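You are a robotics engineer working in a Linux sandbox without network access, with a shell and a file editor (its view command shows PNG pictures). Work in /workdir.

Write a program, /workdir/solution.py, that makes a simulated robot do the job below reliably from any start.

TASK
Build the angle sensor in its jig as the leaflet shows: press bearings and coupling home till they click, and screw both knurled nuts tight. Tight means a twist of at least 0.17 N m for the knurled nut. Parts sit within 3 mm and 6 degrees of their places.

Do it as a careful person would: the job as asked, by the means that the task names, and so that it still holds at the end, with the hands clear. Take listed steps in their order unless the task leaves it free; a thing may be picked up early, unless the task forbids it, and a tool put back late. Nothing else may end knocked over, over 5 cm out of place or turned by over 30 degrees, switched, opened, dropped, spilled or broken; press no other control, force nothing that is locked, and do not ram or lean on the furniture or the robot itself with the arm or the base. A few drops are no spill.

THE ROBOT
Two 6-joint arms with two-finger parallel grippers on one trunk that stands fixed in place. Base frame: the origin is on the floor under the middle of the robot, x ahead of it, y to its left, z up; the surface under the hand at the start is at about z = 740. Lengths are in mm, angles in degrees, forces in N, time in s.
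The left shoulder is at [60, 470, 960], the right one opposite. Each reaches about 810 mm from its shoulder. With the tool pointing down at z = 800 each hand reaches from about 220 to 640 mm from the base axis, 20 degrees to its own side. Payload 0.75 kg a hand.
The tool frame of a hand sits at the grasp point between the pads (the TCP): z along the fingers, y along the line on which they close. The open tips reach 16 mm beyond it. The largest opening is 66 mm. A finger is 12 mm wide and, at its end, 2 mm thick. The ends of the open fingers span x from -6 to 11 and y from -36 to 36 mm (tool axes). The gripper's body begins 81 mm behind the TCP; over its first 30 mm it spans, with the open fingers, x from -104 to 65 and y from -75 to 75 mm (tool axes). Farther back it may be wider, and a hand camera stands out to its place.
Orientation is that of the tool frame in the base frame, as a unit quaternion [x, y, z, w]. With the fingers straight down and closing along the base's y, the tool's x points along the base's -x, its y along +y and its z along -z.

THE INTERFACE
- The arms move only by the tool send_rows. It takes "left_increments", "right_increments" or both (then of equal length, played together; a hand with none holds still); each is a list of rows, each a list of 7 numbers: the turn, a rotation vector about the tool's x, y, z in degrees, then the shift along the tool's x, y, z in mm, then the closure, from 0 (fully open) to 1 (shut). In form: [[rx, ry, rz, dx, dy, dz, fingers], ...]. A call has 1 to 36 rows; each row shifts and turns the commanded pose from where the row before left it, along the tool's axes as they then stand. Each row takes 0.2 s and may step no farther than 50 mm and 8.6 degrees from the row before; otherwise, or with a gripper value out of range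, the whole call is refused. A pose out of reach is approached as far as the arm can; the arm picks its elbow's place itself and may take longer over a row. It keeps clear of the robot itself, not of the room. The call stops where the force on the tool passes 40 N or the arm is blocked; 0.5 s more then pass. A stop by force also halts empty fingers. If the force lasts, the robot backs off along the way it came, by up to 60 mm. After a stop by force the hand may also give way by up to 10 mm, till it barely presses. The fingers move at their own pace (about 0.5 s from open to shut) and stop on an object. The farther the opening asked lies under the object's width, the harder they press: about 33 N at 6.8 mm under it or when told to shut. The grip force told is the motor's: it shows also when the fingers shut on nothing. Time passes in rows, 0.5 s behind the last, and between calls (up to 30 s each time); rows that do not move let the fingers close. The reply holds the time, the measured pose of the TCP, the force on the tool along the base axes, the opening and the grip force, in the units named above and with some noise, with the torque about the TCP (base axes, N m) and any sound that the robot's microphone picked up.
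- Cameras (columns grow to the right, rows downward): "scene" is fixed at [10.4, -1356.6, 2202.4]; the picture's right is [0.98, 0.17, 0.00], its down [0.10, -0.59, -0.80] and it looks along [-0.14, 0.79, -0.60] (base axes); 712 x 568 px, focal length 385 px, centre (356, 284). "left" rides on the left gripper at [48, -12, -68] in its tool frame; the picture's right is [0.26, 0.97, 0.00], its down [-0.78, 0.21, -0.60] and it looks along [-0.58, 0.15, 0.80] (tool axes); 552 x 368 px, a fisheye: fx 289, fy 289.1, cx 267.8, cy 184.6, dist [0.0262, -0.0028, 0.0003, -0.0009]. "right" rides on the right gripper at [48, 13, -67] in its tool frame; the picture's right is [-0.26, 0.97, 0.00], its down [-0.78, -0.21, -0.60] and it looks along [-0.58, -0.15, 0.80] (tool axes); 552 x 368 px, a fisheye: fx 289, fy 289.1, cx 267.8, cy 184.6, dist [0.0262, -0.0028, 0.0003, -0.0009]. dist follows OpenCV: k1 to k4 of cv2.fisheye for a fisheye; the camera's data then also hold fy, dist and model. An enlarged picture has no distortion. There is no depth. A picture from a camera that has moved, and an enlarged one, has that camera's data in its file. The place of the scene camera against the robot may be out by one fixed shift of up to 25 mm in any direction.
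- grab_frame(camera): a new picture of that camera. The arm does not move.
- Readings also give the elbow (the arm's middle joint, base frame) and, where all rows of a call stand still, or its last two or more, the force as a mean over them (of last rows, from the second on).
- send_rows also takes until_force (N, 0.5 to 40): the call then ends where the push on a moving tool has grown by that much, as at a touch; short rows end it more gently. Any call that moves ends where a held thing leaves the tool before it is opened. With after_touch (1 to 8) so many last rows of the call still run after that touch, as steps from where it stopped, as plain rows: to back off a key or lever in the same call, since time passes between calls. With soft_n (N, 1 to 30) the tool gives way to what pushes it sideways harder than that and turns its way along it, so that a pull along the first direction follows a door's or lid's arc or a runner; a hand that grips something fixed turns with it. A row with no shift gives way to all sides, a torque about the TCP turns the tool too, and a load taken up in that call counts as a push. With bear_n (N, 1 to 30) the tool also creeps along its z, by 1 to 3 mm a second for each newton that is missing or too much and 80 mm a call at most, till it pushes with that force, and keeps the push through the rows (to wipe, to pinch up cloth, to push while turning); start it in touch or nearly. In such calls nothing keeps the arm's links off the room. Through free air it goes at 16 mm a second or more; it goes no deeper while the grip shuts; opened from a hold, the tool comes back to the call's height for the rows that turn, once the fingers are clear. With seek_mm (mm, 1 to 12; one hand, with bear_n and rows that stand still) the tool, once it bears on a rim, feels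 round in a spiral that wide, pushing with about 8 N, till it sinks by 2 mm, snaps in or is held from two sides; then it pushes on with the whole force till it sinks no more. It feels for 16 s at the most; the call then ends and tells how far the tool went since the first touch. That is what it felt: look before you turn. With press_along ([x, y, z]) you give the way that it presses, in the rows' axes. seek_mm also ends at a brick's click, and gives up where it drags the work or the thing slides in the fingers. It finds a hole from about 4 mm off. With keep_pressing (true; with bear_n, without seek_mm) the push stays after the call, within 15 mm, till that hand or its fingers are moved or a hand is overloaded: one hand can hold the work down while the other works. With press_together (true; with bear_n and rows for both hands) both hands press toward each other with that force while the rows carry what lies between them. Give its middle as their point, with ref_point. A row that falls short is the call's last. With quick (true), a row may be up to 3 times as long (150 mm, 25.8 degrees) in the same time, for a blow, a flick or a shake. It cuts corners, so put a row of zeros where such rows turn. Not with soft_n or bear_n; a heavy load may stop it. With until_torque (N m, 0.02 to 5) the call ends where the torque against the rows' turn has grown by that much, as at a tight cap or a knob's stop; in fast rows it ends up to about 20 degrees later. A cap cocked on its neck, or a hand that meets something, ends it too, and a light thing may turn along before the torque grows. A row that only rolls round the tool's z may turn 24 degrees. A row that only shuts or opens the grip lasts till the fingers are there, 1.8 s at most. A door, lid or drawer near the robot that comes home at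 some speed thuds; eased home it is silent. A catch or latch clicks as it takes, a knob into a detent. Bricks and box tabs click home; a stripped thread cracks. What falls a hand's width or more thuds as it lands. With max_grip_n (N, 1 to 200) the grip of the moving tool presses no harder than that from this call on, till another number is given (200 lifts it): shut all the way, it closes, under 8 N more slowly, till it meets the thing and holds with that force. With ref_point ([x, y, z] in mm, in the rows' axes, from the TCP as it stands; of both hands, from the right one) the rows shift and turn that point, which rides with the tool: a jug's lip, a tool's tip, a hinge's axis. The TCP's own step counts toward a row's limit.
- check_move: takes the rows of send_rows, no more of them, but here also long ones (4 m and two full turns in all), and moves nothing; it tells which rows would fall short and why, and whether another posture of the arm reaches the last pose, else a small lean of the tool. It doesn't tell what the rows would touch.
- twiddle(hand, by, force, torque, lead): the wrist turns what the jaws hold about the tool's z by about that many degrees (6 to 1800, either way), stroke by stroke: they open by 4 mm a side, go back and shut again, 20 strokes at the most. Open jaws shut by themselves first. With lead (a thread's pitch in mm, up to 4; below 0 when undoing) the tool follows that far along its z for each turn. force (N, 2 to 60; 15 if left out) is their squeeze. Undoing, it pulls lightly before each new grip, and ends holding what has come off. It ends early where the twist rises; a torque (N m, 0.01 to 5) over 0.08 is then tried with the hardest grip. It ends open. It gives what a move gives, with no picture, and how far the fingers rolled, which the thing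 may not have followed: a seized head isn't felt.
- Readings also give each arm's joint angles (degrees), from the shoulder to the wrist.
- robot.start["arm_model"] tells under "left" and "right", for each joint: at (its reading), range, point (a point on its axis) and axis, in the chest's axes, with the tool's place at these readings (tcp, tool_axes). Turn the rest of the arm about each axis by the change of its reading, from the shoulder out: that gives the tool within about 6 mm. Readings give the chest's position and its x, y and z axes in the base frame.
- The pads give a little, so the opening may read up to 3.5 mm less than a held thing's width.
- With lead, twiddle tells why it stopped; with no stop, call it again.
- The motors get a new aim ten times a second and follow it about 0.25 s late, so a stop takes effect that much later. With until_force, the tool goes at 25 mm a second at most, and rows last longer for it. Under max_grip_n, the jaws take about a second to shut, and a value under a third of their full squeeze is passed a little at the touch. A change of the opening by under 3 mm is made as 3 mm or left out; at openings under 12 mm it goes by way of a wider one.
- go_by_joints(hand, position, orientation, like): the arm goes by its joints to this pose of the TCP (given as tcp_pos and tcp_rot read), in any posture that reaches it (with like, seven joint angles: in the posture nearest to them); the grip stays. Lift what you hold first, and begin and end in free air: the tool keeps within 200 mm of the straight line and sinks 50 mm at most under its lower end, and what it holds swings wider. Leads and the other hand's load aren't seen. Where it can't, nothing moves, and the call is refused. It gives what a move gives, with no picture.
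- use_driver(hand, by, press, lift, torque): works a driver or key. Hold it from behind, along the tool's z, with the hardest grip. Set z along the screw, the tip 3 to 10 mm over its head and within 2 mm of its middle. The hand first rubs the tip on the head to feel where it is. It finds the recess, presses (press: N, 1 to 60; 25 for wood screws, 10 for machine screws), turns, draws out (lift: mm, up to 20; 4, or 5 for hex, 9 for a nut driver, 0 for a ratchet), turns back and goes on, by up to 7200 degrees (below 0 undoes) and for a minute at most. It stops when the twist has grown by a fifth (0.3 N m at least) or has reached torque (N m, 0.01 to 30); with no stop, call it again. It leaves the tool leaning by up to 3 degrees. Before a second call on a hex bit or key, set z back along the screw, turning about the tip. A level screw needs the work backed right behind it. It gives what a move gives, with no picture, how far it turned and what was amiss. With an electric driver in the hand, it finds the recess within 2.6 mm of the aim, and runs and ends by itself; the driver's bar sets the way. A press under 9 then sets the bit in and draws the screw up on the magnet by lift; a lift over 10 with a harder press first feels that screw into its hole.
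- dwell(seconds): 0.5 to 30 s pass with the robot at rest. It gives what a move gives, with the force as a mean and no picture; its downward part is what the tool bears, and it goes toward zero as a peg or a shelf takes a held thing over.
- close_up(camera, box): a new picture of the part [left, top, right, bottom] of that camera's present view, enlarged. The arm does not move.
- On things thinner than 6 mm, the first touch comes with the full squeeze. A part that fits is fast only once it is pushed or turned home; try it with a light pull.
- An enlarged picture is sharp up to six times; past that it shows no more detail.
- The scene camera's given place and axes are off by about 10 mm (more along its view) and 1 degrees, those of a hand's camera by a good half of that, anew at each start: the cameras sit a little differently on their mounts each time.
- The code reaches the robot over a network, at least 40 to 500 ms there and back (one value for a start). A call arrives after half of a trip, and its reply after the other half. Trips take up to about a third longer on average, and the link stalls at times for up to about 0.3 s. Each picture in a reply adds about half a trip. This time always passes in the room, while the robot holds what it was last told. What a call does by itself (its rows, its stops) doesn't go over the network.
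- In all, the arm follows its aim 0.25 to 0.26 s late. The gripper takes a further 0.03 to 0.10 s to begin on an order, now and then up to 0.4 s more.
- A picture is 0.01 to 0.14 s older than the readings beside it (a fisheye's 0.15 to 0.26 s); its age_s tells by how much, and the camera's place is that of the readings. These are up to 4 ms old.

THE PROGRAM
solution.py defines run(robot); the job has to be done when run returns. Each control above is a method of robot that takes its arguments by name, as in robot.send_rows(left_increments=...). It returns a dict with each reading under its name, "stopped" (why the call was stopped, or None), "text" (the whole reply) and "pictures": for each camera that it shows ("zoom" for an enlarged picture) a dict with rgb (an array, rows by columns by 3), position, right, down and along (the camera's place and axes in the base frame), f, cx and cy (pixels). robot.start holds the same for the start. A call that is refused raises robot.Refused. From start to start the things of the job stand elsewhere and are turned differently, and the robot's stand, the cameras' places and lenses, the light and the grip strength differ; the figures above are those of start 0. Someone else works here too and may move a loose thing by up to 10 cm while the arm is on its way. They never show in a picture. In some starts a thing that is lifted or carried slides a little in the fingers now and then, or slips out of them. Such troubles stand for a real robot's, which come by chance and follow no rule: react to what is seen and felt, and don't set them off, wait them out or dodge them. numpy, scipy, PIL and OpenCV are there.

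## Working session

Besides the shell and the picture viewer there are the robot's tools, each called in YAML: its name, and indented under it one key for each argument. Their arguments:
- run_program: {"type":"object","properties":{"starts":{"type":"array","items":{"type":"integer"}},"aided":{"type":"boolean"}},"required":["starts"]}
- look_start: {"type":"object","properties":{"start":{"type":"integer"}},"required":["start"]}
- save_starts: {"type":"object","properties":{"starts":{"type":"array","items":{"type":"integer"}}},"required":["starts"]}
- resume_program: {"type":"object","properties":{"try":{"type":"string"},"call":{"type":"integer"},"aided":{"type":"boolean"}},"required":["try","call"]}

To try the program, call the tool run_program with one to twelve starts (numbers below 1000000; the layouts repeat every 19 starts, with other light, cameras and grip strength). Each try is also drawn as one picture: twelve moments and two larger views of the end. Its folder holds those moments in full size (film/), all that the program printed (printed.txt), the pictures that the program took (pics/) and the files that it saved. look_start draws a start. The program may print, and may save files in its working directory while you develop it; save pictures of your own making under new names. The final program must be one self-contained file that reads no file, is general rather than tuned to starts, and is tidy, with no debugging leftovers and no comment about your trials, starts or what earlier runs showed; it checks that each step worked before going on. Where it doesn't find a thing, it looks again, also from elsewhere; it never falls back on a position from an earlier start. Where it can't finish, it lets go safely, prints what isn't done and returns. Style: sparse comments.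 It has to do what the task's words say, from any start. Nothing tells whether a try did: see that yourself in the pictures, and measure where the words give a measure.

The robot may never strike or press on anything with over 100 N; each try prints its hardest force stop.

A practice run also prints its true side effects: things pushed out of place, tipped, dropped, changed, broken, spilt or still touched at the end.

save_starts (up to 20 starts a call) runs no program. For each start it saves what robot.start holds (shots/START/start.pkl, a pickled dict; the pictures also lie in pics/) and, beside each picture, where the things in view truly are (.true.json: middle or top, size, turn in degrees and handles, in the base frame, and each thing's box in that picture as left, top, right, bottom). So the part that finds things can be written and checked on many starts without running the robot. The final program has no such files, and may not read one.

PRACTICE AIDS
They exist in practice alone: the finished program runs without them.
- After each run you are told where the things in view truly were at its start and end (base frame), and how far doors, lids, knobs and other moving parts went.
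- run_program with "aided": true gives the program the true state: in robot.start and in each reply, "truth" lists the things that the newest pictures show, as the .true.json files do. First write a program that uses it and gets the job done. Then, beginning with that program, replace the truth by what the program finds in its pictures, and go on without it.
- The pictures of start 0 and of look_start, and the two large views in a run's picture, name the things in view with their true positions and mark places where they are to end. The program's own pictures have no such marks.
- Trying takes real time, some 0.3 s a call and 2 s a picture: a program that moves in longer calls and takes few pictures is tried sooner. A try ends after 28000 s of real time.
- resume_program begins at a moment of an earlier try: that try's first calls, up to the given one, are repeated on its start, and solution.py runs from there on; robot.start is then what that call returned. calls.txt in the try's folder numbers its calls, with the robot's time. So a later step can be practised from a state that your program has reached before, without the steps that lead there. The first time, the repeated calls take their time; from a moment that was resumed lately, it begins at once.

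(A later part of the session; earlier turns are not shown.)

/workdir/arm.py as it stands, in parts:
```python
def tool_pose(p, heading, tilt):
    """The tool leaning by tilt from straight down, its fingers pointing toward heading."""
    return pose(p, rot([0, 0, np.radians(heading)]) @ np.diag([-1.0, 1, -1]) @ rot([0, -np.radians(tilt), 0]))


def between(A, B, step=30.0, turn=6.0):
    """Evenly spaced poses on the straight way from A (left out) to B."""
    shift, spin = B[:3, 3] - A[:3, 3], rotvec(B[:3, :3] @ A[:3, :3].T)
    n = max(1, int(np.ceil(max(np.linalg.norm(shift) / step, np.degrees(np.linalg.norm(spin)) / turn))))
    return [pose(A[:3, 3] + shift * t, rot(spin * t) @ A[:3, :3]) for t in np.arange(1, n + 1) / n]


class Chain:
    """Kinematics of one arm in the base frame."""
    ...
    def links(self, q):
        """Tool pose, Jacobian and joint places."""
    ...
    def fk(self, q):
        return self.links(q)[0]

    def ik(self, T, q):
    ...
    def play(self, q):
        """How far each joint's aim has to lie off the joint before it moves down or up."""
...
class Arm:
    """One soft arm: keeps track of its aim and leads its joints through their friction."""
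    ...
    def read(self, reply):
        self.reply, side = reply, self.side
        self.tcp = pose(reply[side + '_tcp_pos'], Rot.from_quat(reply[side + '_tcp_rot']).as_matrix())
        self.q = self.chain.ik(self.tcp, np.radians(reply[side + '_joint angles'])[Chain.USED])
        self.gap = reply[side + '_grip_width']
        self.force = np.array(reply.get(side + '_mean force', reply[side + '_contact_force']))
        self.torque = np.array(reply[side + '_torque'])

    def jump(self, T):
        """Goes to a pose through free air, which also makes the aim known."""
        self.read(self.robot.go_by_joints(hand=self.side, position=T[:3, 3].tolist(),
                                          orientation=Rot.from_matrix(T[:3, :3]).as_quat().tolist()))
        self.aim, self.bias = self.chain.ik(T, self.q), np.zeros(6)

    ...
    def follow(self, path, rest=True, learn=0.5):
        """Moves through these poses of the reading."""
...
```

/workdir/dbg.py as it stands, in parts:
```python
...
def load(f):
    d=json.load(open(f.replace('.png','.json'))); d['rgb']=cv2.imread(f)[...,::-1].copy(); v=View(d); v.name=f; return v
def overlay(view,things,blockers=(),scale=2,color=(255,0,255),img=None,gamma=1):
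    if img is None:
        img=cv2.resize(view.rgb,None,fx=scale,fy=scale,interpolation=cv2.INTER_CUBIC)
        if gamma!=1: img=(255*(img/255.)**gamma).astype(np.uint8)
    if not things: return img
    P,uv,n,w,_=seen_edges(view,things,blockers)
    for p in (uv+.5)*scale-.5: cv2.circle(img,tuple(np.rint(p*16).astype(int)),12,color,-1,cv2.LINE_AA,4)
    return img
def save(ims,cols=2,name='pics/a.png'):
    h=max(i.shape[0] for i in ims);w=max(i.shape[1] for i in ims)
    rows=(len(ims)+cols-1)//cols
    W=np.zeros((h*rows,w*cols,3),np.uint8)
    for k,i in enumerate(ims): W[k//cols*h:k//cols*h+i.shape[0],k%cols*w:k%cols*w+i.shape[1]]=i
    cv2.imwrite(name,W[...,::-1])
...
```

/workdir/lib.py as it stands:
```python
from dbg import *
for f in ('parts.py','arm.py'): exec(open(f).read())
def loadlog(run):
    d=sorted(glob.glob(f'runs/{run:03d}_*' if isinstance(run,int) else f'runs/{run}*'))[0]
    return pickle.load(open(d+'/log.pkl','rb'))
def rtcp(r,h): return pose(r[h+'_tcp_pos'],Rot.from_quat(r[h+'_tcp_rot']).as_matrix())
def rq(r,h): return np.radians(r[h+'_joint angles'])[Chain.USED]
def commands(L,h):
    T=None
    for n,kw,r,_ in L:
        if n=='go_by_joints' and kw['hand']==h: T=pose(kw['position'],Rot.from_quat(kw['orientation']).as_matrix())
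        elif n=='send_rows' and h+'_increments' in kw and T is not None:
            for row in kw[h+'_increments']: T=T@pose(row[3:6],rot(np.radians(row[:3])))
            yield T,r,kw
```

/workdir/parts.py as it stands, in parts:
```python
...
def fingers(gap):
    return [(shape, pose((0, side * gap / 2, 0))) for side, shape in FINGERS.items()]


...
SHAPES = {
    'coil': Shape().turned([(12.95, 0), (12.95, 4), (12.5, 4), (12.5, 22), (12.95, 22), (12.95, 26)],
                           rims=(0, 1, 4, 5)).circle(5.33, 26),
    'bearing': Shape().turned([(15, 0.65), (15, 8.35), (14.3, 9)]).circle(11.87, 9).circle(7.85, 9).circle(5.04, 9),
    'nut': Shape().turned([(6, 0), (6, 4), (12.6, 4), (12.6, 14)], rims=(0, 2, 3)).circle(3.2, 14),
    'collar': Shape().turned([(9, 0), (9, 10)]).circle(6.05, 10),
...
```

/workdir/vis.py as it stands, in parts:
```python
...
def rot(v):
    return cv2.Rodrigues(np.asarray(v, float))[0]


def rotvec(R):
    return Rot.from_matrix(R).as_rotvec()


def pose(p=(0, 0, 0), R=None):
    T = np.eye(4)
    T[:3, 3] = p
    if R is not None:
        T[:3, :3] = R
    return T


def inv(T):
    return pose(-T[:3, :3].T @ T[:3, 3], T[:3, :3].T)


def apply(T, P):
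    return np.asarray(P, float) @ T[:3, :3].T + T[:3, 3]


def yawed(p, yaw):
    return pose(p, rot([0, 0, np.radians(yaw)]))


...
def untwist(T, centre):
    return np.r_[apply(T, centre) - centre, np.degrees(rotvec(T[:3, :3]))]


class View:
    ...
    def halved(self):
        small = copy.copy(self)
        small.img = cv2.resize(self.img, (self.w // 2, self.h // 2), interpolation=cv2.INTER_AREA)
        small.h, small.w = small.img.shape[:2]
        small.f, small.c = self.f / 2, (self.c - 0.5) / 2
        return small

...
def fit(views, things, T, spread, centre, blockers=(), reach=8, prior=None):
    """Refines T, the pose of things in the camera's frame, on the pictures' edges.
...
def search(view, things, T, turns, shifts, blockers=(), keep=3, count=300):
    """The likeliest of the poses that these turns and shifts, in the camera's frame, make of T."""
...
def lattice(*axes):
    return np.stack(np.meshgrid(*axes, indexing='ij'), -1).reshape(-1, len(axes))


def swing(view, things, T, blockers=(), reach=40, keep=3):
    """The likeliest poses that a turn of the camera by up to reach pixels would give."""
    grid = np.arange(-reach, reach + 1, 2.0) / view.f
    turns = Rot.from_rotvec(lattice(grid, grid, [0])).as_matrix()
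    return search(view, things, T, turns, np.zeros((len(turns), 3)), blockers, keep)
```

```bash
cd /workdir && cat > q5.py <<'E'
from lib import *
L=loadlog(14); d=np.degrees
for h in('left',):
    C=Chain(L[0][2],h); qp=None
    for i,(T,r,kw) in enumerate(commands(L,h)):
        qm=C.ik(rtcp(r,h),rq(r,h)); qc=C.ik(T,qm); lo,hi=C.play(qm)
        if qp is not None and 35<=i<70: print(i,'moved',d(qm-qp),'off',d(qc-qm-(lo+hi)/2),'half',d(hi-lo)[1:3]/2,'rows',len(kw[h+'_increments']),'dt %.1f'%(r['clock']-t),r[h+'_mean force'] if h+'_mean force' in r else r[h+'_contact_force'])
        qp=qm;t=r['clock']
E
python3 q5.py
```

```text
35 moved [ -1.43 -17.73  32.4    3.46 -15.06  -6.05] off [-0.09  1.75 -0.17 -0.03  0.03 -0.08] half [1.25 0.38] rows 8 dt 2.3 [0.0, -0.7, 1.5]
36 moved [ 0.08  0.15 -0.18 -0.1   0.03  0.14] off [ 0.19  1.54 -0.56 -0.17 -0.29  0.18] half [1.25 0.38] rows 3 dt 1.3 [-3.4, 2.9, 0.9]
37 moved [-0.03  0.01  0.04  0.25 -0.34 -0.2 ] off [ 0.18  1.53 -0.6  -0.42  0.05  0.38] half [1.25 0.38] rows 3 dt 1.2 [-1.4, 2.1, 0.7]
38 moved [ 0.05  0.19  0.63 -0.1  -0.82  0.13] off [ 0.02  1.23 -0.15 -0.03  0.37  0.03] half [1.25 0.38] rows 3 dt 1.3 [-0.8, 1.8, 1.1]
39 moved [-0.05  0.24 -0.45  0.03  0.37 -0.18] off [-0.12  1.24 -0.3   0.15 -0.05 -0.01] half [1.25 0.38] rows 3 dt 1.2 [-4.0, 3.9, 0.4]
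40 moved [ 0.03  0.23  0.37 -0.48 -0.51  0.38] off [ 0.08  1.32  0.07  0.3  -0.03 -0.2 ] half [1.25 0.38] rows 3 dt 1.3 [-0.7, 1.6, 1.8]
41 moved [ 0.09  0.2   0.01 -0.22 -0.31  0.25] off [ 0.14  1.4  -0.65 -0.    0.04  0.01] half [1.25 0.38] rows 3 dt 1.3 [-2.6, 3.7, 0.6]
42 moved [ -1.07   4.47 -10.44  12.75   6.94 -19.28] off [-0.06  1.81 -0.53 -0.03  0.36 -0.1 ] half [1.29 0.38] rows 7 dt 2.2 [0.9, -1.2, 2.1]
43 moved [ 0.04  0.2  -0.1  -0.24 -0.19  0.17] off [ 0.23  1.52 -0.94 -0.07  0.58  0.22] half [1.29 0.38] rows 3 dt 1.3 [-4.7, 4.7, 0.2]
44 moved [ 0.02  0.12 -0.26 -0.05  0.14  0.07] off [ 0.27  1.36 -0.58 -0.27  0.28  0.34] half [1.29 0.38] rows 3 dt 1.2 [-4.9, 5.0, -0.2]
45 moved [ 0.04  0.09 -0.15 -0.1   0.02  0.22] off [ 0.23  1.27 -0.43 -0.17  0.26  0.12] half [1.29 0.38] rows 3 dt 1.3 [-4.9, 5.7, -0.1]
46 moved [ 0.02  0.11  0.4  -0.15 -0.7   0.02] off [0.22 1.37 0.13 0.17 0.16 0.07] half [1.29 0.38] rows 3 dt 1.3 [0.9, 0.0, 1.4]
47 moved [ 0.04  0.31  0.19 -0.02 -0.21 -0.05] off [ 0.25  1.19  0.36 -0.12 -0.37  0.26] half [1.29 0.38] rows 3 dt 1.2 [0.2, 0.9, 1.1]
48 moved [ 0.    0.31 -0.2  -0.02 -0.26  0.04] off [ 0.25  1.25 -0.41 -0.2   0.04  0.23] half [1.29 0.38] rows 3 dt 1.4 [-4.5, 4.7, 1.5]
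49 moved [  2.55  -4.89   6.94 -15.75  -2.33  24.85] off [ 0.05  1.33  0.61 -0.14 -0.44 -0.04] half [1.26 0.38] rows 7 dt 2.0 [1.0, -1.0, 2.5]
50 moved [-0.08  0.08  0.12 -0.02 -0.06 -0.06] off [-0.21  1.23  0.53  0.24 -0.46 -0.23] half [1.26 0.38] rows 3 dt 1.3 [1.3, -1.0, 2.1]
51 moved [-0.06 -0.02  0.09  0.5  -0.22 -0.54] off [-0.09  1.06 -0.3  -0.36  0.13  0.37] half [1.26 0.38] rows 3 dt 1.2 [-3.4, 2.4, 0.7]
52 moved [-0.04  0.01 -0.03  0.05  0.01 -0.07] off [-0.18 -0.22  0.36  0.15 -0.18 -0.15] half [1.26 0.38] rows 3 dt 1.3 [0.8, -1.7, -0.4]
53 moved [ 0.02  0.1   0.42 -0.14 -0.88  0.02] off [-0.13  1.37  0.19 -0.03  0.26  0.15] half [1.26 0.38] rows 3 dt 1.2 [1.3, -0.8, 2.4]
54 moved [-0.06  0.34  0.13  0.09 -0.38 -0.09] off [-0.15  1.13  0.65 -0.27 -0.41  0.23] half [1.26 0.38] rows 3 dt 1.3 [0.4, -0.2, 1.1]
55 moved [ 0.02  0.14  0.34 -0.39 -0.52  0.33] off [-0.05  1.27  0.35  0.2  -0.12 -0.13] half [1.26 0.38] rows 3 dt 1.2 [0.6, -0.9, 1.8]
56 moved [  0.62   7.46 -16.12  -6.33  10.02  10.54] off [ 0.19  1.54 -0.08  0.01  0.09  0.05] half [1.31 0.37] rows 7 dt 2.1 [1.1, -1.3, 1.8]
57 moved [ 0.05  0.37 -0.64  0.12  0.36 -0.08] off [ 0.16  1.15 -0.11 -0.14 -0.01  0.17] half [1.31 0.37] rows 3 dt 1.2 [-5.3, 5.1, -0.4]
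58 moved [-0.13 -0.06  0.06  0.54  0.21 -0.41] off [ 0.04 -1.36  0.43 -0.49 -0.25  0.32] half [1.31 0.37] rows 3 dt 1.3 [0.7, -0.4, -2.5]
59 moved [ 0.03  0.02  0.02 -0.03 -0.03  0.05] off [ 0.09  1.39 -0.76  0.2   0.48 -0.22] half [1.31 0.37] rows 3 dt 1.2 [-4.0, 5.1, -0.5]
60 moved [ 0.02  0.18 -0.11  0.01 -0.22  0.04] off [-0.04  1.41 -0.44 -0.09 -0.06  0.06] half [1.31 0.37] rows 3 dt 1.3 [-4.2, 4.1, 0.5]
61 moved [-0.05  0.2   0.39 -0.17 -0.87  0.15] off [-0.15  1.31  0.37 -0.07  0.11  0.1 ] half [1.31 0.37] rows 3 dt 1.2 [1.2, -1.3, 1.7]
62 moved [-0.03 -0.06  0.23 -0.08 -0.45  0.04] off [ 0.06  1.05  0.78 -0.22 -0.37  0.31] half [1.31 0.37] rows 3 dt 1.2 [1.6, -0.5, 1.2]
63 moved [ -4.06  -0.25  -0.64  10.11  -0.29 -16.72] off [-0.36  1.46 -0.    0.27  0.38 -0.29] half [1.32 0.37] rows 8 dt 2.4 [1.1, -0.9, 1.2]
64 moved [-0.06 -0.05  0.12  0.35  0.08 -0.26] off [-0.26 -1.33  0.41 -0.07 -0.36 -0.11] half [1.32 0.37] rows 3 dt 1.2 [5.3, -3.8, -2.5]
65 moved [-0.06 -0.07  0.09  0.05  0.09  0.07] off [-0.26  1.46 -0.69  0.25  0.21 -0.45] half [1.31 0.37] rows 3 dt 1.3 [-5.2, 5.9, 0.1]
66 moved [-0.01  0.21 -0.48  0.02  0.27 -0.03] off [-0.25  1.33 -0.4   0.22  0.19 -0.26] half [1.32 0.37] rows 3 dt 1.2 [-5.8, 5.5, -0.8]
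67 moved [-0.13  0.36  0.54  0.42 -0.36 -0.32] off [-0.12  1.17  0.02 -0.21 -0.22  0.07] half [1.32 0.37] rows 3 dt 1.3 [-5.2, 5.6, 0.4]
68 moved [ 0.    0.3  -0.8  -0.06  0.39  0.03] off [-0.13  1.4  -0.59  0.21  0.42 -0.2 ] half [1.32 0.37] rows 3 dt 1.2 [-6.0, 4.7, 1.0]
69 moved [-0.01  0.07  0.73  0.09 -0.94 -0.05] off [-0.05  1.46 -0.21 -0.07  0.4   0.01] half [1.32 0.37] rows 3 dt 1.3 [2.0, -1.4, 0.4]
```

```bash
cd /workdir && cat > e5.py <<'E'
@logged
def run(robot):
    rng=np.random.default_rng(0); d=np.degrees
    a=Arm(robot,'left'); T0=T=tool_pose((450,100,950),-30,15); a.jump(T)
    for mode in (0,1,2):
        for k in range(220 if mode<2 else 40):
            x=rng.uniform(-1,1,3) if mode<2 or k%2 else np.zeros(3)
            U=pose(T0[:3,3]+(mode!=1)*3*x,rot((mode>0)*np.radians(1.5*x))@T0[:3,:3]); D=inv(T)@U; T=U
            a.read(robot.send_rows(left_increments=[np.r_[d(rotvec(D[:3,:3])),D[:3,3],0].tolist(),[0]*7,[0]*7]))
E
cat vis.py parts.py arm.py dev.py e5.py > solution.py
```

```text
(no output)
```

run_program:
  starts: [1]
  aided: true

```text
start 1: the program ran to its end; ended at 568 s after 481 calls; force stops 0; side effects: none; picture: runs/015_start1/film.png
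truly, at the start (base frame, mm): red coil middle [403.0, 236.0, 759.0], turned -88.0 degrees; yellow coil middle [463.0, 306.0, 759.0], turned -88.0 degrees; blue coil middle [401.0, 304.0, 759.0], turned -88.0 degrees; red coil middle [467.0, 170.0, 759.0], turned -88.0 degrees; yellow coil middle [405.0, 168.0, 759.0], turned -88.0 degrees; blue coil middle [465.0, 238.0, 759.0], turned -88.0 degrees; sensor rotor middle [519.0, -235.0, 784.0], turned -88.0 degrees; brass collar middle [451.0, -288.0, 751.0], turned -88.0 degrees; bearing bridge middle [591.0, -302.0, 752.0], turned -88.0 degrees; white pillar middle [523.0, -335.0, 767.0], turned -88.0 degrees; white pillar middle [525.0, -390.0, 767.0], turned -88.0 degrees; ball bearing middle [527.0, 280.0, 750.0], turned -88.0 degrees; knurled nut middle [453.0, -340.0, 753.0], turned -88.0 degrees; ball bearing middle [530.0, 200.0, 750.0], turned -88.0 degrees; knurled nut middle [455.0, -396.0, 753.0], turned -88.0 degrees; shaft coupling middle [448.0, -230.0, 759.0], turned -88.0 degrees
truly, at the end (base frame, mm): red coil middle [403.0, 236.0, 759.0], turned -88.0 degrees; yellow coil middle [463.0, 306.0, 759.0], turned -88.0 degrees; blue coil middle [401.0, 304.0, 759.0], turned -88.0 degrees; red coil middle [467.0, 170.0, 759.0], turned -88.0 degrees; yellow coil middle [405.0, 168.0, 759.0], turned -88.0 degrees; blue coil middle [465.0, 238.0, 759.0], turned -88.0 degrees; sensor rotor middle [519.0, -235.0, 784.0], turned -88.0 degrees; brass collar middle [451.0, -288.0, 751.0], turned -88.0 degrees; bearing bridge middle [591.0, -302.0, 752.0], turned -88.0 degrees; white pillar middle [523.0, -335.0, 767.0], turned -88.0 degrees; white pillar middle [525.0, -390.0, 767.0], turned -88.0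 degrees; ball bearing middle [527.0, 280.0, 750.0], turned -88.0 degrees; knurled nut middle [453.0, -340.0, 753.0], turned -88.0 degrees; ball bearing middle [530.0, 200.0, 750.0], turned -88.0 degrees; knurled nut middle [455.0, -396.0, 753.0], turned -88.0 degrees; shaft coupling middle [448.0, -230.0, 759.0], turned -88.0 degrees
calls 481 real 303 cpu 2
```

```bash
cd /workdir && cat > q6.py <<'E'
from lib import *
L=loadlog(15); d=np.degrees; h='left'; C=Chain(L[0][2],h); D=[]
for T,r,kw in commands(L,h):
    qm=C.ik(rtcp(r,h),rq(r,h)); qc=C.ik(T,qm); _,J,_=C.links(qm); J[:3]/=1000
    D.append((T[:3,3],T[:3,:3],d(qc-qm),-J.T@np.r_[r[h+'_mean force'],r[h+'_torque']],J))
p,R,off,tau,J=map(np.array,zip(*D))
for sl,name in ((slice(5,220),'pos'),(slice(220,440),'rot')):
    E=[]
    for j in range(6):
        X=np.c_[tau[sl,j],np.ones(len(tau[sl]))]; c=np.linalg.lstsq(X,off[sl,j],rcond=None)[0]; e=X@c-off[sl,j]; E.append(e)
        print(name,j,'kp %.0f'%(57.3/c[0]),'res %.3f'%e.std(),'off sd %.2f'%off[sl,j].std(),'tau %.2f'%tau[sl,j].std())
    E=np.array(E).T; E/=E.std(0)
    x=p[sl]-p[0] if name=='pos' else np.array([d(rotvec(r@R[0].T)) for r in R[sl]])
    f=np.arange(-2.2,2.21,.05)*(1 if name=='pos' else 2); ex=[np.exp(2j*np.pi*f[:,None]*x[:,i]) for i in range(3)]
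    P=sum(np.abs(np.einsum('an,bn,cn->abc',ex[0]*E[:,j],ex[1],ex[2],optimize=True))**2 for j in (0,2,3,4,5))/len(x)/5
    from scipy.ndimage import maximum_filter
    idx=np.argwhere((P==maximum_filter(P,3))); idx=idx[np.argsort(-P[tuple(idx.T)])][:20:2]
    for i in idx: print(f[i],'%.2f %.1f'%(np.linalg.norm(f[i]),P[tuple(i)]))
print(np.c_[off,tau][440::2][:12])
print({k:L[0][2]['pictures']['scene'][k] for k in('right','down','along')},R[0])
E
python3 q6.py
```

```text
pos 0 kp 131 res 0.114 off sd 0.13 tau 0.13
pos 1 kp -142 res 0.315 off sd 0.38 tau 0.53
pos 2 kp 181 res 0.196 off sd 0.41 tau 1.13
pos 3 kp -153 res 0.084 off sd 0.09 tau 0.05
pos 4 kp -293 res 0.202 off sd 0.24 tau 0.65
pos 5 kp -95 res 0.148 off sd 0.15 tau 0.02
[ 0.1   0.05 -0.  ] 0.11 28.1
[-2.15  0.05 -2.2 ] 3.08 6.9
[ 0.5 -2.2  0.5] 2.31 6.2
[-1.2   2.15  2.  ] 3.17 6.1
[0.1  0.35 0.95] 1.02 5.7
[-0.3 -0.  -0. ] 0.30 5.7
[ 1.15 -0.55 -1.6 ] 2.05 5.5
[-0.25  0.5  -0.15] 0.58 5.5
[-0.75  2.1   0.05] 2.23 5.4
[-0.95 -0.75  0.15] 1.22 5.3
rot 0 kp 94 res 0.118 off sd 0.15 tau 0.16
rot 1 kp -108 res 0.465 off sd 0.55 tau 0.55
rot 2 kp 189 res 0.236 off sd 0.44 tau 1.23
rot 3 kp -54 res 0.190 off sd 0.20 tau 0.05
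rot 4 kp -253 res 0.258 off sd 0.31 tau 0.72
rot 5 kp 60 res 0.234 off sd 0.24 tau 0.02
[-0.1  0.2 -0.1] 0.24 12.7
[0.3 3.6 3.5] 5.03 6.2
[ 0.2  1.2 -2.4] 2.69 6.0
[-4.1 -0.6 -1.3] 4.34 6.0
[-3.9 -3.2  2.6] 5.68 5.8
[ 2.  -1.3 -1. ] 2.59 5.7
[-2.9  3.8 -1.6] 5.04 5.5
[-1.8  1.6  3.9] 4.58 5.5
[0.1 3.2 4. ] 5.12 5.4
[ 2.3  2.1 -2.9] 4.26 5.3
[[-0.14 -1.27 -0.18  0.11 -0.36  0.27  0.15 -0.64 -1.39  0.06 -0.75  0.05]
 [ 0.01 -1.15 -0.82 -0.27  0.24  0.25 -0.03 -0.84 -1.34 -0.08 -0.63 -0.  ]
 [ 0.01 -1.19 -0.26 -0.2  -0.18  0.14 -0.13 -0.7  -1.35 -0.03 -0.72  0.02]
 [-0.17 -1.09 -0.83 -0.    0.31  0.09  0.12 -0.81 -1.31  0.07 -0.63  0.04]
 [-0.16 -1.67  0.13  0.06  0.04 -0.01 -0.22  0.6   1.18  0.01  0.62  0.04]
 [-0.14 -1.63  0.04  0.06  0.08  0.01  0.1  -0.07  0.09  0.07  0.14 -0.  ]
 [ 0.27 -1.75  0.4  -0.41 -0.46  0.6   0.06  0.54  1.17  0.05  0.65  0.01]
 [ 0.18 -1.69 -0.27 -0.23 -0.08  0.53  0.02 -0.52 -0.36 -0.07  0.02 -0.02]
 [ 0.07 -1.64 -0.88  0.07  0.35 -0.08  0.03 -0.76 -0.98 -0.04 -0.41  0.02]
 [-0.17 -1.38 -1.35  0.09  0.69 -0.34 -0.08 -1.23 -1.27 -0.04 -0.44  0.  ]
 [ 0.15 -1.44 -0.82 -0.27  0.13  0.38  0.17 -0.77 -1.25  0.02 -0.61  0.  ]
 [-0.19 -1.41 -0.56  0.01 -0.04  0.19  0.01 -0.55 -1.03 -0.   -0.51 -0.01]]
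{'right': array([-0.91,  0.41,  0.  ]), 'down': array([ 0.08,  0.19, -0.98]), 'along': array([-0.4 , -0.89, -0.21])} [[-0.84  0.5   0.22]
 [ 0.48  0.87 -0.13]
 [-0.26  0.   -0.97]]
```

```bash
cd /workdir && cat > q7.py <<'E'
from lib import *
from scipy.ndimage import maximum_filter
L=loadlog(15); d=np.degrees; h='left'; C=Chain(L[0][2],h); D=[]; Mp=Tp=np.eye(4); qp=0
for T,r,kw in commands(L,h):
    M=rtcp(r,h); qm=C.ik(M,rq(r,h)); qc=C.ik(T,qm); lo,hi=C.play(qm)
    e=d(qm+np.where(qm>qp,hi,lo)-qc)*(np.abs(d(qm-qp))>.15)
    D.append((e,d(rotvec(Mp[:3,:3].T@T[:3,:3])),d(rotvec(Tp[:3,:3].T@T[:3,:3])),T[:3,3]-Mp[:3,3],T[:3,3]-Tp[:3,3],d(qc),d(qm-qp),d(rotvec(T[:3,:3]@R0.T)) if D else np.zeros(3))); Mp=M;Tp=T;qp=qm
    if len(D)==1: R0=T[:3,:3]
e,a,b,c,dd,qc,mv,ab=map(np.array,zip(*D))
for sl,xs in ((slice(5,220),(c,dd)),(slice(222,440),(a,b,ab))):
    E=e[sl]; print('sd',[round(E[E[:,j]!=0,j].std(),2) for j in range(6)],'mean',[round(E[E[:,j]!=0,j].mean(),2) for j in range(6)],(E!=0).sum(0)); print(np.corrcoef(E.T)); print('vs move',[round(np.corrcoef(E[:,j],mv[sl,j])[0,1],2) for j in range(6)])
    E=(E-E.mean(0))/E.std(0)
    for x in xs:
        x=x[sl]; f=np.arange(-2.6,2.61,.04); ex=[np.exp(2j*np.pi*f[:,None]*x[:,i]) for i in range(3)]
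        for j in (2,4,5):
            P=np.abs(np.einsum('an,bn,cn->abc',ex[0]*E[:,j],ex[1],ex[2],optimize=True))**2/len(x)
            i=np.array(np.unravel_index(P.argmax(),P.shape)); print(j,f[i],'%.1f'%P.max(),end=' | ')
        print()
E=e[222:440]
for j in (3,4,5): print(np.histogram(E[E[:,j]!=0,j],np.arange(-.7,.71,.1))[0])
E
python3 q7.py 2>&1 | grep -v -i warn
```

```text
  ret = _var(a, axis=axis, dtype=dtype, out=out, ddof=ddof,
  arrmean = um.true_divide(arrmean, div, out=arrmean,
  ret = ret.dtype.type(ret / rcount)
  E=e[sl]; print('sd',[round(E[E[:,j]!=0,j].std(),2) for j in range(6)],'mean',[round(E[E[:,j]!=0,j].mean(),2) for j in range(6)],(E!=0).sum(0)); print(np.corrcoef(E.T)); print('vs move',[round(np.corrcoef(E[:,j],mv[sl,j])[0,1],2) for j in range(6)])
  ret = ret.dtype.type(ret / rcount)
  c /= stddev[:, None]
  c /= stddev[None, :]
  E=(E-E.mean(0))/E.std(0)
sd [np.float64(0.06), np.float64(nan), np.float64(0.22), np.float64(0.2), np.float64(0.18), np.float64(0.12)] mean [np.float64(-0.06), np.float64(nan), np.float64(-0.0), np.float64(-0.0), np.float64(-0.02), np.float64(0.09)] [ 46   0 114   8 113  57]
[[ 1.     nan  0.04 -0.    0.   -0.11]
 [  nan   nan   nan   nan   nan   nan]
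 [ 0.04   nan  1.    0.09 -0.51 -0.05]
 [-0.     nan  0.09  1.    0.01 -0.5 ]
 [ 0.     nan -0.51  0.01  1.   -0.04]
 [-0.11   nan -0.05 -0.5  -0.04  1.  ]]
vs move [np.float64(0.35), np.float64(nan), np.float64(-0.1), np.float64(0.48), np.float64(-0.01), np.float64(0.07)]
2 [-0.08  0.04  0.  ] 11.4 | 4 [-0.64  1.48  1.48] 11.6 | 5 [ 0.52 -1.6   1.28] 11.6 | 
2 [-0.52  0.   -2.6 ] 11.7 | 4 [ 1.36 -1.92 -2.6 ] 11.7 | 5 [-1.2   1.84 -1.52] 10.1 | 
sd [np.float64(0.07), np.float64(0.0), np.float64(0.27), np.float64(0.17), np.float64(0.23), np.float64(0.19)] mean [np.float64(-0.04), np.float64(0.01), np.float64(0.04), np.float64(-0.04), np.float64(-0.1), np.float64(0.05)] [121   1 161 195 189 186]
[[ 1.    0.02 -0.08 -0.56 -0.02  0.4 ]
 [ 0.02  1.   -0.06 -0.01  0.12  0.06]
 [-0.08 -0.06  1.    0.02 -0.72  0.06]
 [-0.56 -0.01  0.02  1.    0.06 -0.61]
 [-0.02  0.12 -0.72  0.06  1.   -0.15]
 [ 0.4   0.06  0.06 -0.61 -0.15  1.  ]]
vs move [np.float64(0.11), np.float64(0.35), np.float64(-0.09), np.float64(0.02), np.float64(-0.08), np.float64(-0.19)]
2 [-0.04 -0.24 -0.04] 13.2 | 4 [-0.04 -0.24 -0.04] 11.7 | 5 [-0.48  0.   -1.84] 18.2 | 
2 [0.04 0.16 0.04] 13.4 | 4 [ 2.28 -1.6  -2.04] 12.2 | 5 [-0.52 -1.76  1.96] 10.6 | 
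2 [-2.04  0.64 -1.88] 10.2 | 4 [-0.16 -1.2   2.4 ] 14.6 | 5 [-0.56  1.72  0.72] 9.7 | 
[ 0  0  3  8 22 41 40 40 25 12  3  1  0  0]
[ 3  7 12 20 22 21 33 35 22  9  4  0  1  0]
[ 0  0  4  2 14 19 33 47 27 22 12  4  2  0]
```

```bash
cd /workdir && cat > q8.py <<'E'
from lib import *
L=loadlog(15); d=np.degrees; h='left'; C=Chain(L[0][2],h); D=[]; Mp=Tp=np.eye(4); qp=0
for T,r,kw in commands(L,h):
    M=rtcp(r,h); qm=C.ik(M,rq(r,h)); qc=C.ik(T,qm); lo,hi=C.play(qm)
    e=d(qm+np.where(qm>qp,hi,lo)-qc)*(np.abs(d(qm-qp))>.1)
    D.append((e,d(rotvec(T[:3,:3]@Mp[:3,:3].T)),T[:3,3]-Mp[:3,3],np.linalg.inv(C.links(qc)[1]),d(rotvec(T[:3,:3]@M[:3,:3].T)),T[:3,3]-M[:3,3])); Mp=M;Tp=T;qp=qm
e,a,c,Ji,a2,c2=map(np.array,zip(*D)); Ji=Ji[300]
print(d(Ji[:,:3]),Ji[:,3:])
for sl,x in ((slice(5,220),c),(slice(222,440),a),(slice(5,220),c2),(slice(222,440),a2)):
  E=e[sl]; E=(E-E.mean(0))/(E.std(0)+1e-9); f=np.arange(.3,4.5,.01)
  for i in range(3):
    Z=np.exp(2j*np.pi*f[:,None]*x[sl,i])@E/np.sqrt(len(E)); P=(np.abs(Z)**2)[:,[0,2,3,4,5]].sum(1); k=P.argmax(); print(i,'f %.2f P %.1f'%(f[k],P[k]),np.abs(Z[k])**2,d(np.angle(Z[k])))
E
python3 q8.py 2>&1 | grep -v -i warn
```

```text
[[-0.08 -0.08 -0.  ]
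 [ 0.15 -0.15 -0.04]
 [-0.25  0.25 -0.13]
 [ 0.02  0.02  0.01]
 [ 0.09 -0.11  0.17]
 [-0.1  -0.08 -0.02]] [[ 0.28 -0.28  0.09]
 [ 0.5   0.48  0.07]
 [-0.9  -0.94 -0.11]
 [-0.77  0.87 -0.27]
 [ 1.14  1.13  0.15]
 [ 0.31 -0.55  1.16]]
0 f 1.00 P 10.4 [0.74 0.06 0.76 6.08 0.23 2.57] [  -6.82  -40.4   -91.85   -7.19  -40.69 -179.16]
1 f 2.31 P 11.6 [1.61 1.17 0.43 0.56 4.84 4.19] [-102.42   -1.88   78.31  -96.92 -117.66 -140.31]
2 f 0.75 P 13.0 [1.01 1.7  2.47 2.54 1.33 5.66] [ -27.55  160.57  -32.7  -125.91   91.4    41.46]
0 f 0.34 P 16.7 [1.74 0.53 0.93 4.12 2.86 7.09] [-179.54   91.01  -71.27  -99.41  113.22   65.65]
1 f 0.30 P 28.7 [12.74  1.35  4.54  2.85  3.88  4.65] [-138.17  106.13  -50.93   44.42  146.35 -118.24]
2 f 1.88 P 22.5 [ 1.68  0.23  1.69  2.2   0.24 16.75] [ -68.23 -141.33  122.52  104.02  -77.9   -70.05]
0 f 1.74 P 10.7 [2.08 0.32 2.44 1.9  2.26 1.99] [  10.55  -41.42 -100.35   28.28   90.38  175.27]
1 f 0.54 P 10.3 [1.79 2.76 4.34 1.06 0.95 2.12] [-102.32  115.88  -78.68   48.13  124.38  -65.43]
2 f 1.96 P 11.0 [2.88 0.41 1.11 4.22 1.15 1.64] [-172.76  -57.47  119.13  176.25  -48.35  -32.01]
0 f 0.50 P 6.7 [0.48 0.87 0.03 3.54 2.2  0.42] [  91.05   35.05  -51.99 -106.32   46.84   77.16]
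1 f 0.48 P 22.4 [4.04 1.74 0.38 8.47 4.28 5.23] [-122.84   47.91  -38.1    57.65   76.06 -121.32]
2 f 1.09 P 34.9 [ 4.07  1.22  0.33  5.64  0.01 24.81] [-86.79 -88.03  79.56  76.06 121.4  -95.18]
```

```bash
cd /workdir && cat > e6.py <<'E'
@logged
def run(robot):
    rng=np.random.default_rng(0); d=np.degrees
    for h,s in (('left',1),('right',-1)):
      a=Arm(robot,h); a.jump(tool_pose((420,250*s,1000),-20*s,10)); robot.grab_frame(camera=h)
      a.follow(between(a.tcp,tool_pose((430,110*s,950),-44*s,15))); robot.grab_frame(camera=h)
      n=0
      while n<20:
        T=tool_pose((520+rng.uniform(-40,40),s*(20+rng.uniform(-50,60)),rng.uniform(855,900)),(-44+rng.uniform(-40,40))*s,rng.uniform(20,50))
        q=a.chain.ik(T,a.q); P=a.chain.links(q)[2]
        if np.linalg.norm(P[4]-P[1])>585 or q[4]<np.radians(20) or np.abs(a.chain.fk(q)-T).max()>.01: continue
        a.follow(between(a.tcp,T),False); robot.grab_frame(camera=h); n+=1
      a.follow(between(a.tcp,tool_pose((400,300*s,950),-30*s,20)))
E
cat vis.py parts.py arm.py dev.py e6.py > solution.py
```

```text
(no output)
```

run_program:
  starts: [2,3,4]
  aided: true

```text
start 2: the program ran to its end; ended at 116 s after 90 calls; force stops 0; side effects: none; picture: runs/016_start2/film.png
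truly, at the start (base frame, mm): red coil middle [522.0, 279.0, 759.0], turned -87.0 degrees; yellow coil middle [581.0, 350.0, 759.0], turned -87.0 degrees; blue coil middle [519.0, 347.0, 759.0], turned -87.0 degrees; red coil middle [588.0, 214.0, 759.0], turned -87.0 degrees; yellow coil middle [526.0, 211.0, 759.0], turned -87.0 degrees; blue coil middle [584.0, 282.0, 759.0], turned -87.0 degrees; sensor rotor middle [485.0, -217.0, 784.0], turned -76.0 degrees; brass collar middle [430.0, -283.0, 751.0], turned -76.0 degrees; bearing bridge middle [570.0, -268.0, 752.0], turned -76.0 degrees; white pillar middle [510.0, -314.0, 767.0], turned -76.0 degrees; white pillar middle [523.0, -368.0, 767.0], turned -76.0 degrees; ball bearing middle [646.0, 325.0, 750.0], turned -87.0 degrees; knurled nut middle [442.0, -333.0, 753.0], turned -76.0 degrees; ball bearing middle [650.0, 246.0, 750.0], turned -87.0 degrees; knurled nut middle [456.0, -387.0, 753.0], turned -76.0 degrees; shaft coupling middle [416.0, -226.0, 759.0], turned -76.0 degrees
truly, at the end (base frame, mm): red coil middle [522.0, 279.0, 759.0], turned -87.0 degrees; yellow coil middle [581.0, 350.0, 759.0], turned -87.0 degrees; blue coil middle [519.0, 347.0, 759.0], turned -87.0 degrees; red coil middle [588.0, 214.0, 759.0], turned -87.0 degrees; yellow coil middle [526.0, 211.0, 759.0], turned -87.0 degrees; blue coil middle [584.0, 282.0, 759.0], turned -87.0 degrees; sensor rotor middle [485.0, -217.0, 784.0], turned -76.0 degrees; brass collar middle [430.0, -283.0, 751.0], turned -76.0 degrees; bearing bridge middle [570.0, -268.0, 752.0], turned -76.0 degrees; white pillar middle [510.0, -314.0, 767.0], turned -76.0 degrees; white pillar middle [523.0, -368.0, 767.0], turned -76.0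 degrees; ball bearing middle [646.0, 325.0, 750.0], turned -87.0 degrees; knurled nut middle [442.0, -333.0, 753.0], turned -76.0 degrees; ball bearing middle [650.0, 246.0, 750.0], turned -87.0 degrees; knurled nut middle [456.0, -387.0, 753.0], turned -76.0 degrees; shaft coupling middle [416.0, -226.0, 759.0], turned -76.0 degrees
calls 90 real 125 cpu 1

start 3: the program ran to its end; ended at 158 s after 90 calls; force stops 0; side effects: none; picture: runs/016_start3/film.png
truly, at the start (base frame, mm): red coil middle [553.0, 330.0, 759.0], turned -123.0 degrees; yellow coil middle [642.0, 353.0, 759.0], turned -123.0 degrees; blue coil middle [590.0, 387.0, 759.0], turned -123.0 degrees; red coil middle [568.0, 239.0, 759.0], turned -123.0 degrees; yellow coil middle [516.0, 273.0, 759.0], turned -123.0 degrees; blue coil middle [605.0, 296.0, 759.0], turned -123.0 degrees; sensor rotor middle [503.0, -208.0, 784.0], turned -90.0 degrees; brass collar middle [433.0, -257.0, 751.0], turned -90.0 degrees; bearing bridge middle [572.0, -278.0, 752.0], turned -90.0 degrees; white pillar middle [502.0, -308.0, 767.0], turned -90.0 degrees; white pillar middle [502.0, -363.0, 767.0], turned -90.0 degrees; ball bearing middle [681.0, 295.0, 750.0], turned -123.0 degrees; knurled nut middle [432.0, -309.0, 753.0], turned -90.0 degrees; ball bearing middle [637.0, 228.0, 750.0], turned -123.0 degrees; knurled nut middle [432.0, -365.0, 753.0], turned -90.0 degrees; shaft coupling middle [433.0, -199.0, 759.0], turned -90.0 degrees
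truly, at the end (base frame, mm): sensor rotor middle [503.0, -208.0, 784.0], turned -90.0 degrees; brass collar middle [433.0, -257.0, 751.0], turned -90.0 degrees; bearing bridge middle [572.0, -278.0, 752.0], turned -90.0 degrees; white pillar middle [502.0, -308.0, 767.0], turned -90.0 degrees; white pillar middle [502.0, -363.0, 767.0], turned -90.0 degrees; ball bearing middle [681.0, 295.0, 750.0], turned -123.0 degrees; knurled nut middle [432.0, -309.0, 753.0], turned -90.0 degrees; ball bearing middle [637.0, 228.0, 750.0], turned -123.0 degrees; knurled nut middle [432.0, -365.0, 753.0], turned -90.0 degrees; shaft coupling middle [433.0, -199.0, 759.0], turned -90.0 degrees; rotor parts holder middle [497.0, -277.0, 748.0], turned -90.0 degrees; coil holder middle [602.0, 298.0, 743.0], turned -123.0 degrees; stator plate middle [540.0, 0.0, 784.0], turned -90.0 degrees
calls 90 real 153 cpu 2

start 4: the program ran to its end; ended at 138 s after 90 calls; force stops 0; side effects: none; picture: runs/016_start4/film.png
truly, at the start (base frame, mm): red coil middle [567.0, 269.0, 759.0], turned -78.0 degrees; yellow coil middle [615.0, 348.0, 759.0], turned -78.0 degrees; blue coil middle [554.0, 335.0, 759.0], turned -78.0 degrees; red coil middle [642.0, 215.0, 759.0], turned -78.0 degrees; yellow coil middle [581.0, 202.0, 759.0], turned -78.0 degrees; blue coil middle [628.0, 281.0, 759.0], turned -78.0 degrees; sensor rotor middle [595.0, -228.0, 784.0], turned -114.0 degrees; brass collar middle [511.0, -246.0, 751.0], turned -114.0 degrees; bearing bridge middle [631.0, -320.0, 752.0], turned -114.0 degrees; white pillar middle [555.0, -320.0, 767.0], turned -114.0 degrees; white pillar middle [533.0, -370.0, 767.0], turned -114.0 degrees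; ball bearing middle [683.0, 333.0, 750.0], turned -78.0 degrees; knurled nut middle [490.0, -293.0, 753.0], turned -114.0 degrees; ball bearing middle [699.0, 255.0, 750.0], turned -78.0 degrees; knurled nut middle [467.0, -344.0, 753.0], turned -114.0 degrees; shaft coupling middle [534.0, -192.0, 759.0], turned -114.0 degrees
truly, at the end (base frame, mm): red coil middle [642.0, 215.0, 759.0], turned -78.0 degrees; yellow coil middle [581.0, 202.0, 759.0], turned -78.0 degrees; blue coil middle [628.0, 281.0, 759.0], turned -78.0 degrees; sensor rotor middle [595.0, -228.0, 784.0], turned -114.0 degrees; brass collar middle [511.0, -246.0, 751.0], turned -114.0 degrees; bearing bridge middle [631.0, -320.0, 752.0], turned -114.0 degrees; white pillar middle [555.0, -320.0, 767.0], turned -114.0 degrees; white pillar middle [533.0, -370.0, 767.0], turned -114.0 degrees; ball bearing middle [683.0, 333.0, 750.0], turned -78.0 degrees; knurled nut middle [490.0, -293.0, 753.0], turned -114.0 degrees; ball bearing middle [699.0, 255.0, 750.0], turned -78.0 degrees; knurled nut middle [467.0, -344.0, 753.0], turned -114.0 degrees; shaft coupling middle [534.0, -192.0, 759.0], turned -114.0 degrees; rotor parts holder middle [562.0, -290.0, 748.0], turned -114.0 degrees; coil holder middle [624.0, 280.0, 743.0], turned -78.0 degrees; stator plate middle [540.0, 0.0, 784.0], turned -90.0 degrees
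calls 90 real 137 cpu 1
```

```bash
cd /workdir && cat runs/016_start2/pics/002_left.json; cat >> lib.py <<'E'
def views(run):
    d=sorted(glob.glob(f'runs/{run:03d}_*' if isinstance(run,int) else f'runs/{run}*'))[0]; L=pickle.load(open(d+'/log.pkl','rb')); out=[]; last=None
    for i,(n,kw,r,c) in enumerate(L):
        if 'left_tcp_pos' in r: last=r
        if n in('grab_frame','close_up'):
            h=kw['camera']; v=load(glob.glob(f'{d}/pics/{i:03d}_*.png')[0]); v.i=i; v.hand=h; v.r=last; v.note=c
            if h!='scene': v.gap=last[h+'_grip_width']; v.tcp=rtcp(last,h); v.mount=inv(v.tcp)@v.read
            out.append(v)
    return L,out
def findmount(v):
    th=fingers(v.gap); T=inv(v.mount)
    sh=lattice(np.arange(-14,14.1,.8),np.arange(-14,14.1,.8),np.arange(-21,22,3))
    R=[fit([v],th,t,[8,8,8,.7,.7,.7],v.mount[:3,3],reach=10,prior=T) for t in search(v,th,T,np.tile(np.eye(3),(len(sh),1,1)),sh,count=150)]
    return max(R,key=lambda r:r[1])
def scan(v,th,C,mid,block,span=(170,130)):
    T=C@pose(mid); g=lattice(np.arange(-span[0],span[0]+1,7),np.arange(-span[1],span[1]+1,7),np.arange(-180,180,5))
    R=Rot.from_euler('z',g[:,2:],degrees=True).as_matrix(); turns=T[:3,:3]@R@T[:3,:3].T
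    shifts=apply(T,np.c_[g[:,:2],0*g[:,0]])-turns@T[:3,3]
    c=search(v.halved(),th,T,turns,shifts,keep=8,count=200)
    R=[fit([v],th,t,[10,10,10,3,3,5],np.zeros(3),block,reach=10) for t in c]
    return sorted(R,key=lambda r:-r[1])
E
cat > t2.py <<'E'
from lib import *
out={}; th=[(SHAPES['jig'],np.eye(4))]; ims=[]
for s in (2,3,4):
  L,V=views(f'016_start{s}')
  for h in('left','right'):
    U=[v for v in V if v.hand==h]; F,sh,sd=findmount(U[0]); block=[(a,F@B) for a,B in fingers(U[0].gap)]; M=U[0].mount; print(s,h,sh,sd,untwist(inv(F)@inv(M),M[:3,3]))
    v=U[1]; T=scan(v,th,F@inv(v.tcp),(540,0,760),block,(60,60))[0][0]
    if (v.tcp@inv(F)@T)[0,0]<0: T=T@yawed((0,0,0),180)
    B=np.eye(4); D=[]
    for k,v in enumerate(U[1:]):
        tcp=v.read@inv(M)
        if k:
            T0=F@inv(tcp@B)@W
            T,sh,sd=max((fit([v],th,t,[4,4,4,2,2,2],np.array([0,0,20.]),block,reach=8) for t in [T0]+swing(v,th,T0,block,30,2)),key=lambda r:r[1])
        true=pose((540,0,760))@inv(T)@F
        B=pose(R=tcp[:3,:3].T@true[:3,:3]); W=tcp@B@inv(F)@T
        print(k,'%.2f'%sh,sd,true[:3,3]-tcp[:3,3],np.degrees(rotvec(B[:3,:3])),np.degrees(rq(v.r,h)).round(0)) if s==2 else 0
        D.append((tcp,true,rq(v.r,h),sh,sd))
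        if s==2 and k in(3,6,9): ims.append(overlay(v,[(th[0][0],T)],block,1.2))
    out[s,h]=(Chain(L[0][2],h).__dict__,D)
pickle.dump(out,open('t2.pkl','wb')); save(ims,3)
E
time python3 t2.py
```

```text
{"position": [362.8, 255.0, 1046.6], "right": [0.0904, 0.9955, -0.0274], "down": [0.7179, -0.046, 0.6946], "along": [0.6902, -0.0824, -0.7189], "f": 289.0, "cx": 267.8, "cy": 184.6, "fy": 289.1, "dist": [0.0262, -0.0028, 0.0003, -0.0009], "model": "fisheye", "age_s": 0.237}Traceback (most recent call last):
  File "/workdir/t2.py", line 4, in <module>
    L,V=views(f'016_start{s}')
        ~~~~~^^^^^^^^^^^^^^^^^
  File "/workdir/lib.py", line 20, in views
    h=kw['camera']; v=load(glob.glob(f'{d}/pics/{i:03d}_*.png')[0]); v.i=i; v.hand=h; v.r=last; v.note=c
                           ~~~~~~~~~~~~~~~~~~~~~~~~~~~~~~~~~~~~^^^
IndexError: list index out of range

real	0m0.586s
user	0m0.495s
sys	0m0.136s
```

View /workdir/pics/a.png

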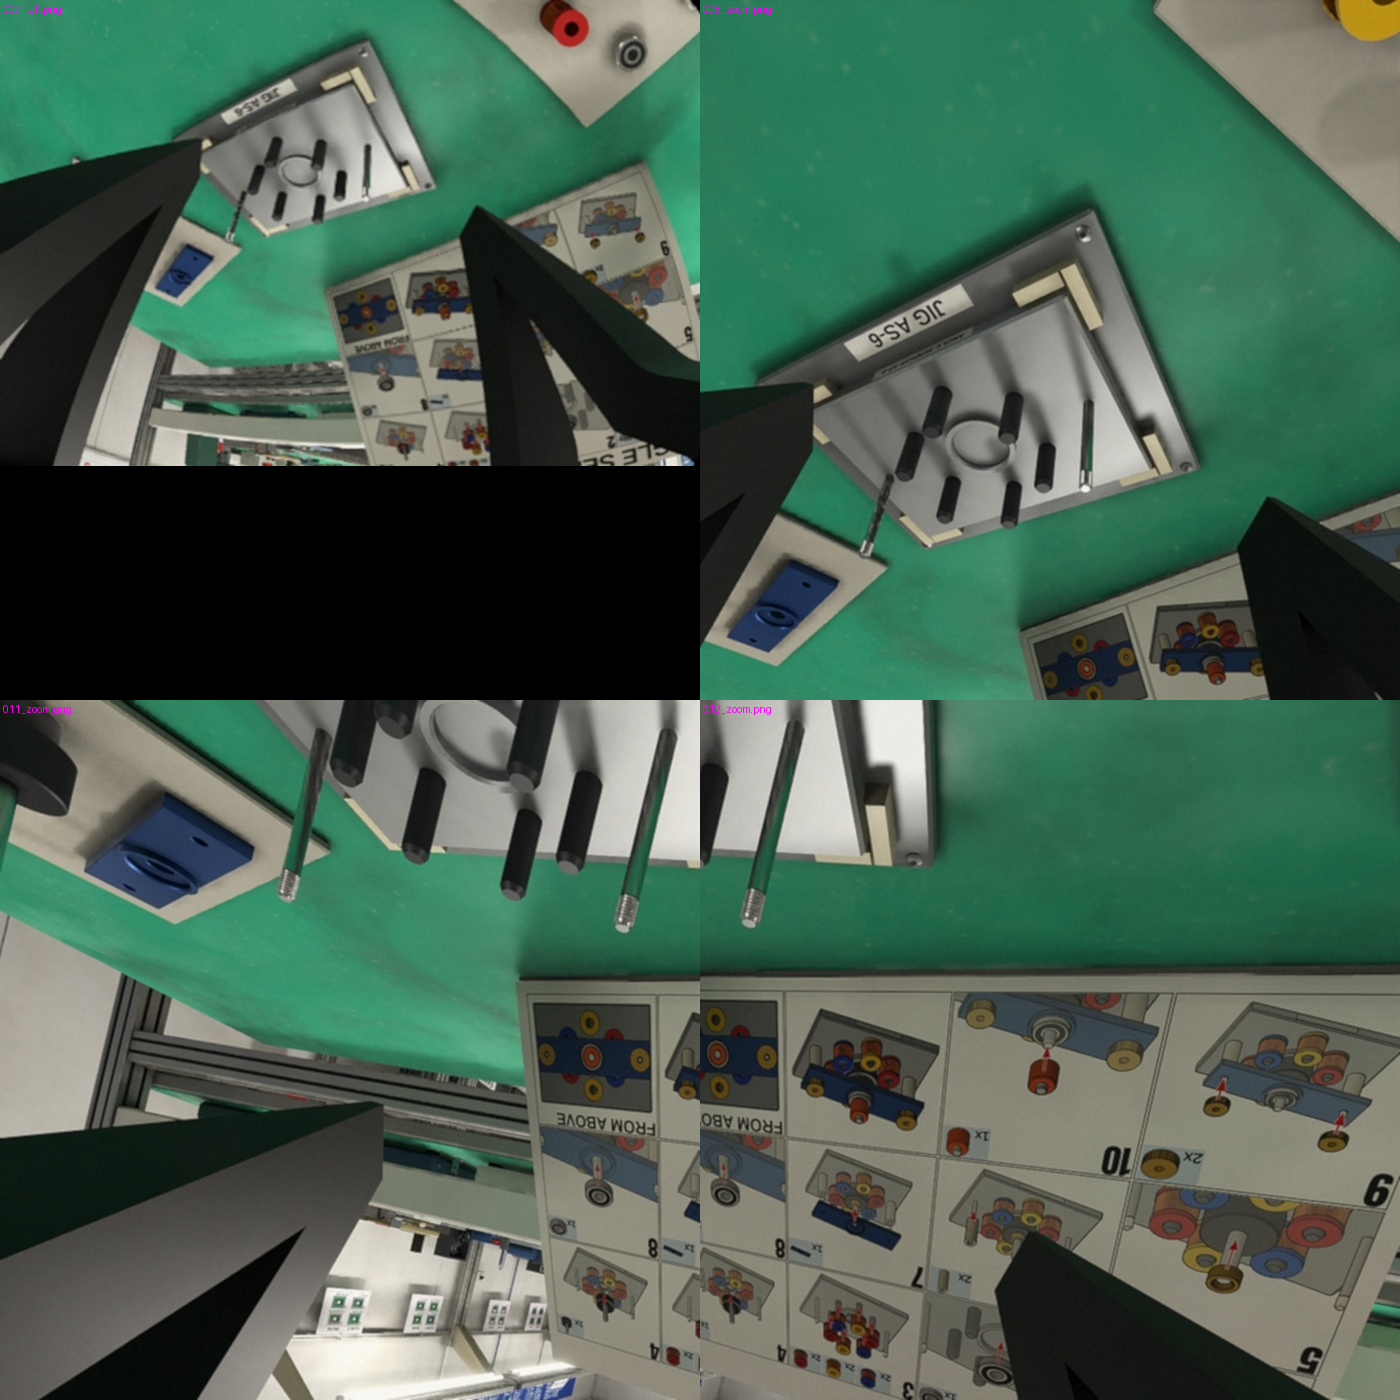

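```bash
cd /workdir && ls runs/016_start2/pics/*.png | xargs -n1 basename | tr '\n' ' '; cat runs/016_start2/out.txt; tail -3 runs/016_start2/calls.txt; du -sh runs/016_start2
```

```text
000_left.png 000_right.png 000_scene.png 002_left.png 004_left.png 007_left.png 009_left.png 011_left.png 014_left.png 016_left.png 018_left.png 021_left.png 023_left.png 025_left.png 028_left.png 030_left.png 032_left.png 035_left.png 037_left.png 040_left.png 042_left.png 045_left.png 047_left.png 050_left.png 052_left.png 056_right.png 058_right.png 061_right.png 063_right.png 065_right.png 068_right.png 071_right.png 073_right.png 075_right.png 078_right.png 080_right.png 082_right.png 085_right.png 088_right.png 090_right.png 092_right.png 095_right.png 097_right.png 100_right.png 102_right.png 105_right.png 107_right.png 88 112.3 s send_rows
89 112.5 s grab_frame
90 115.8 s send_rows
19M	runs/016_start2
```

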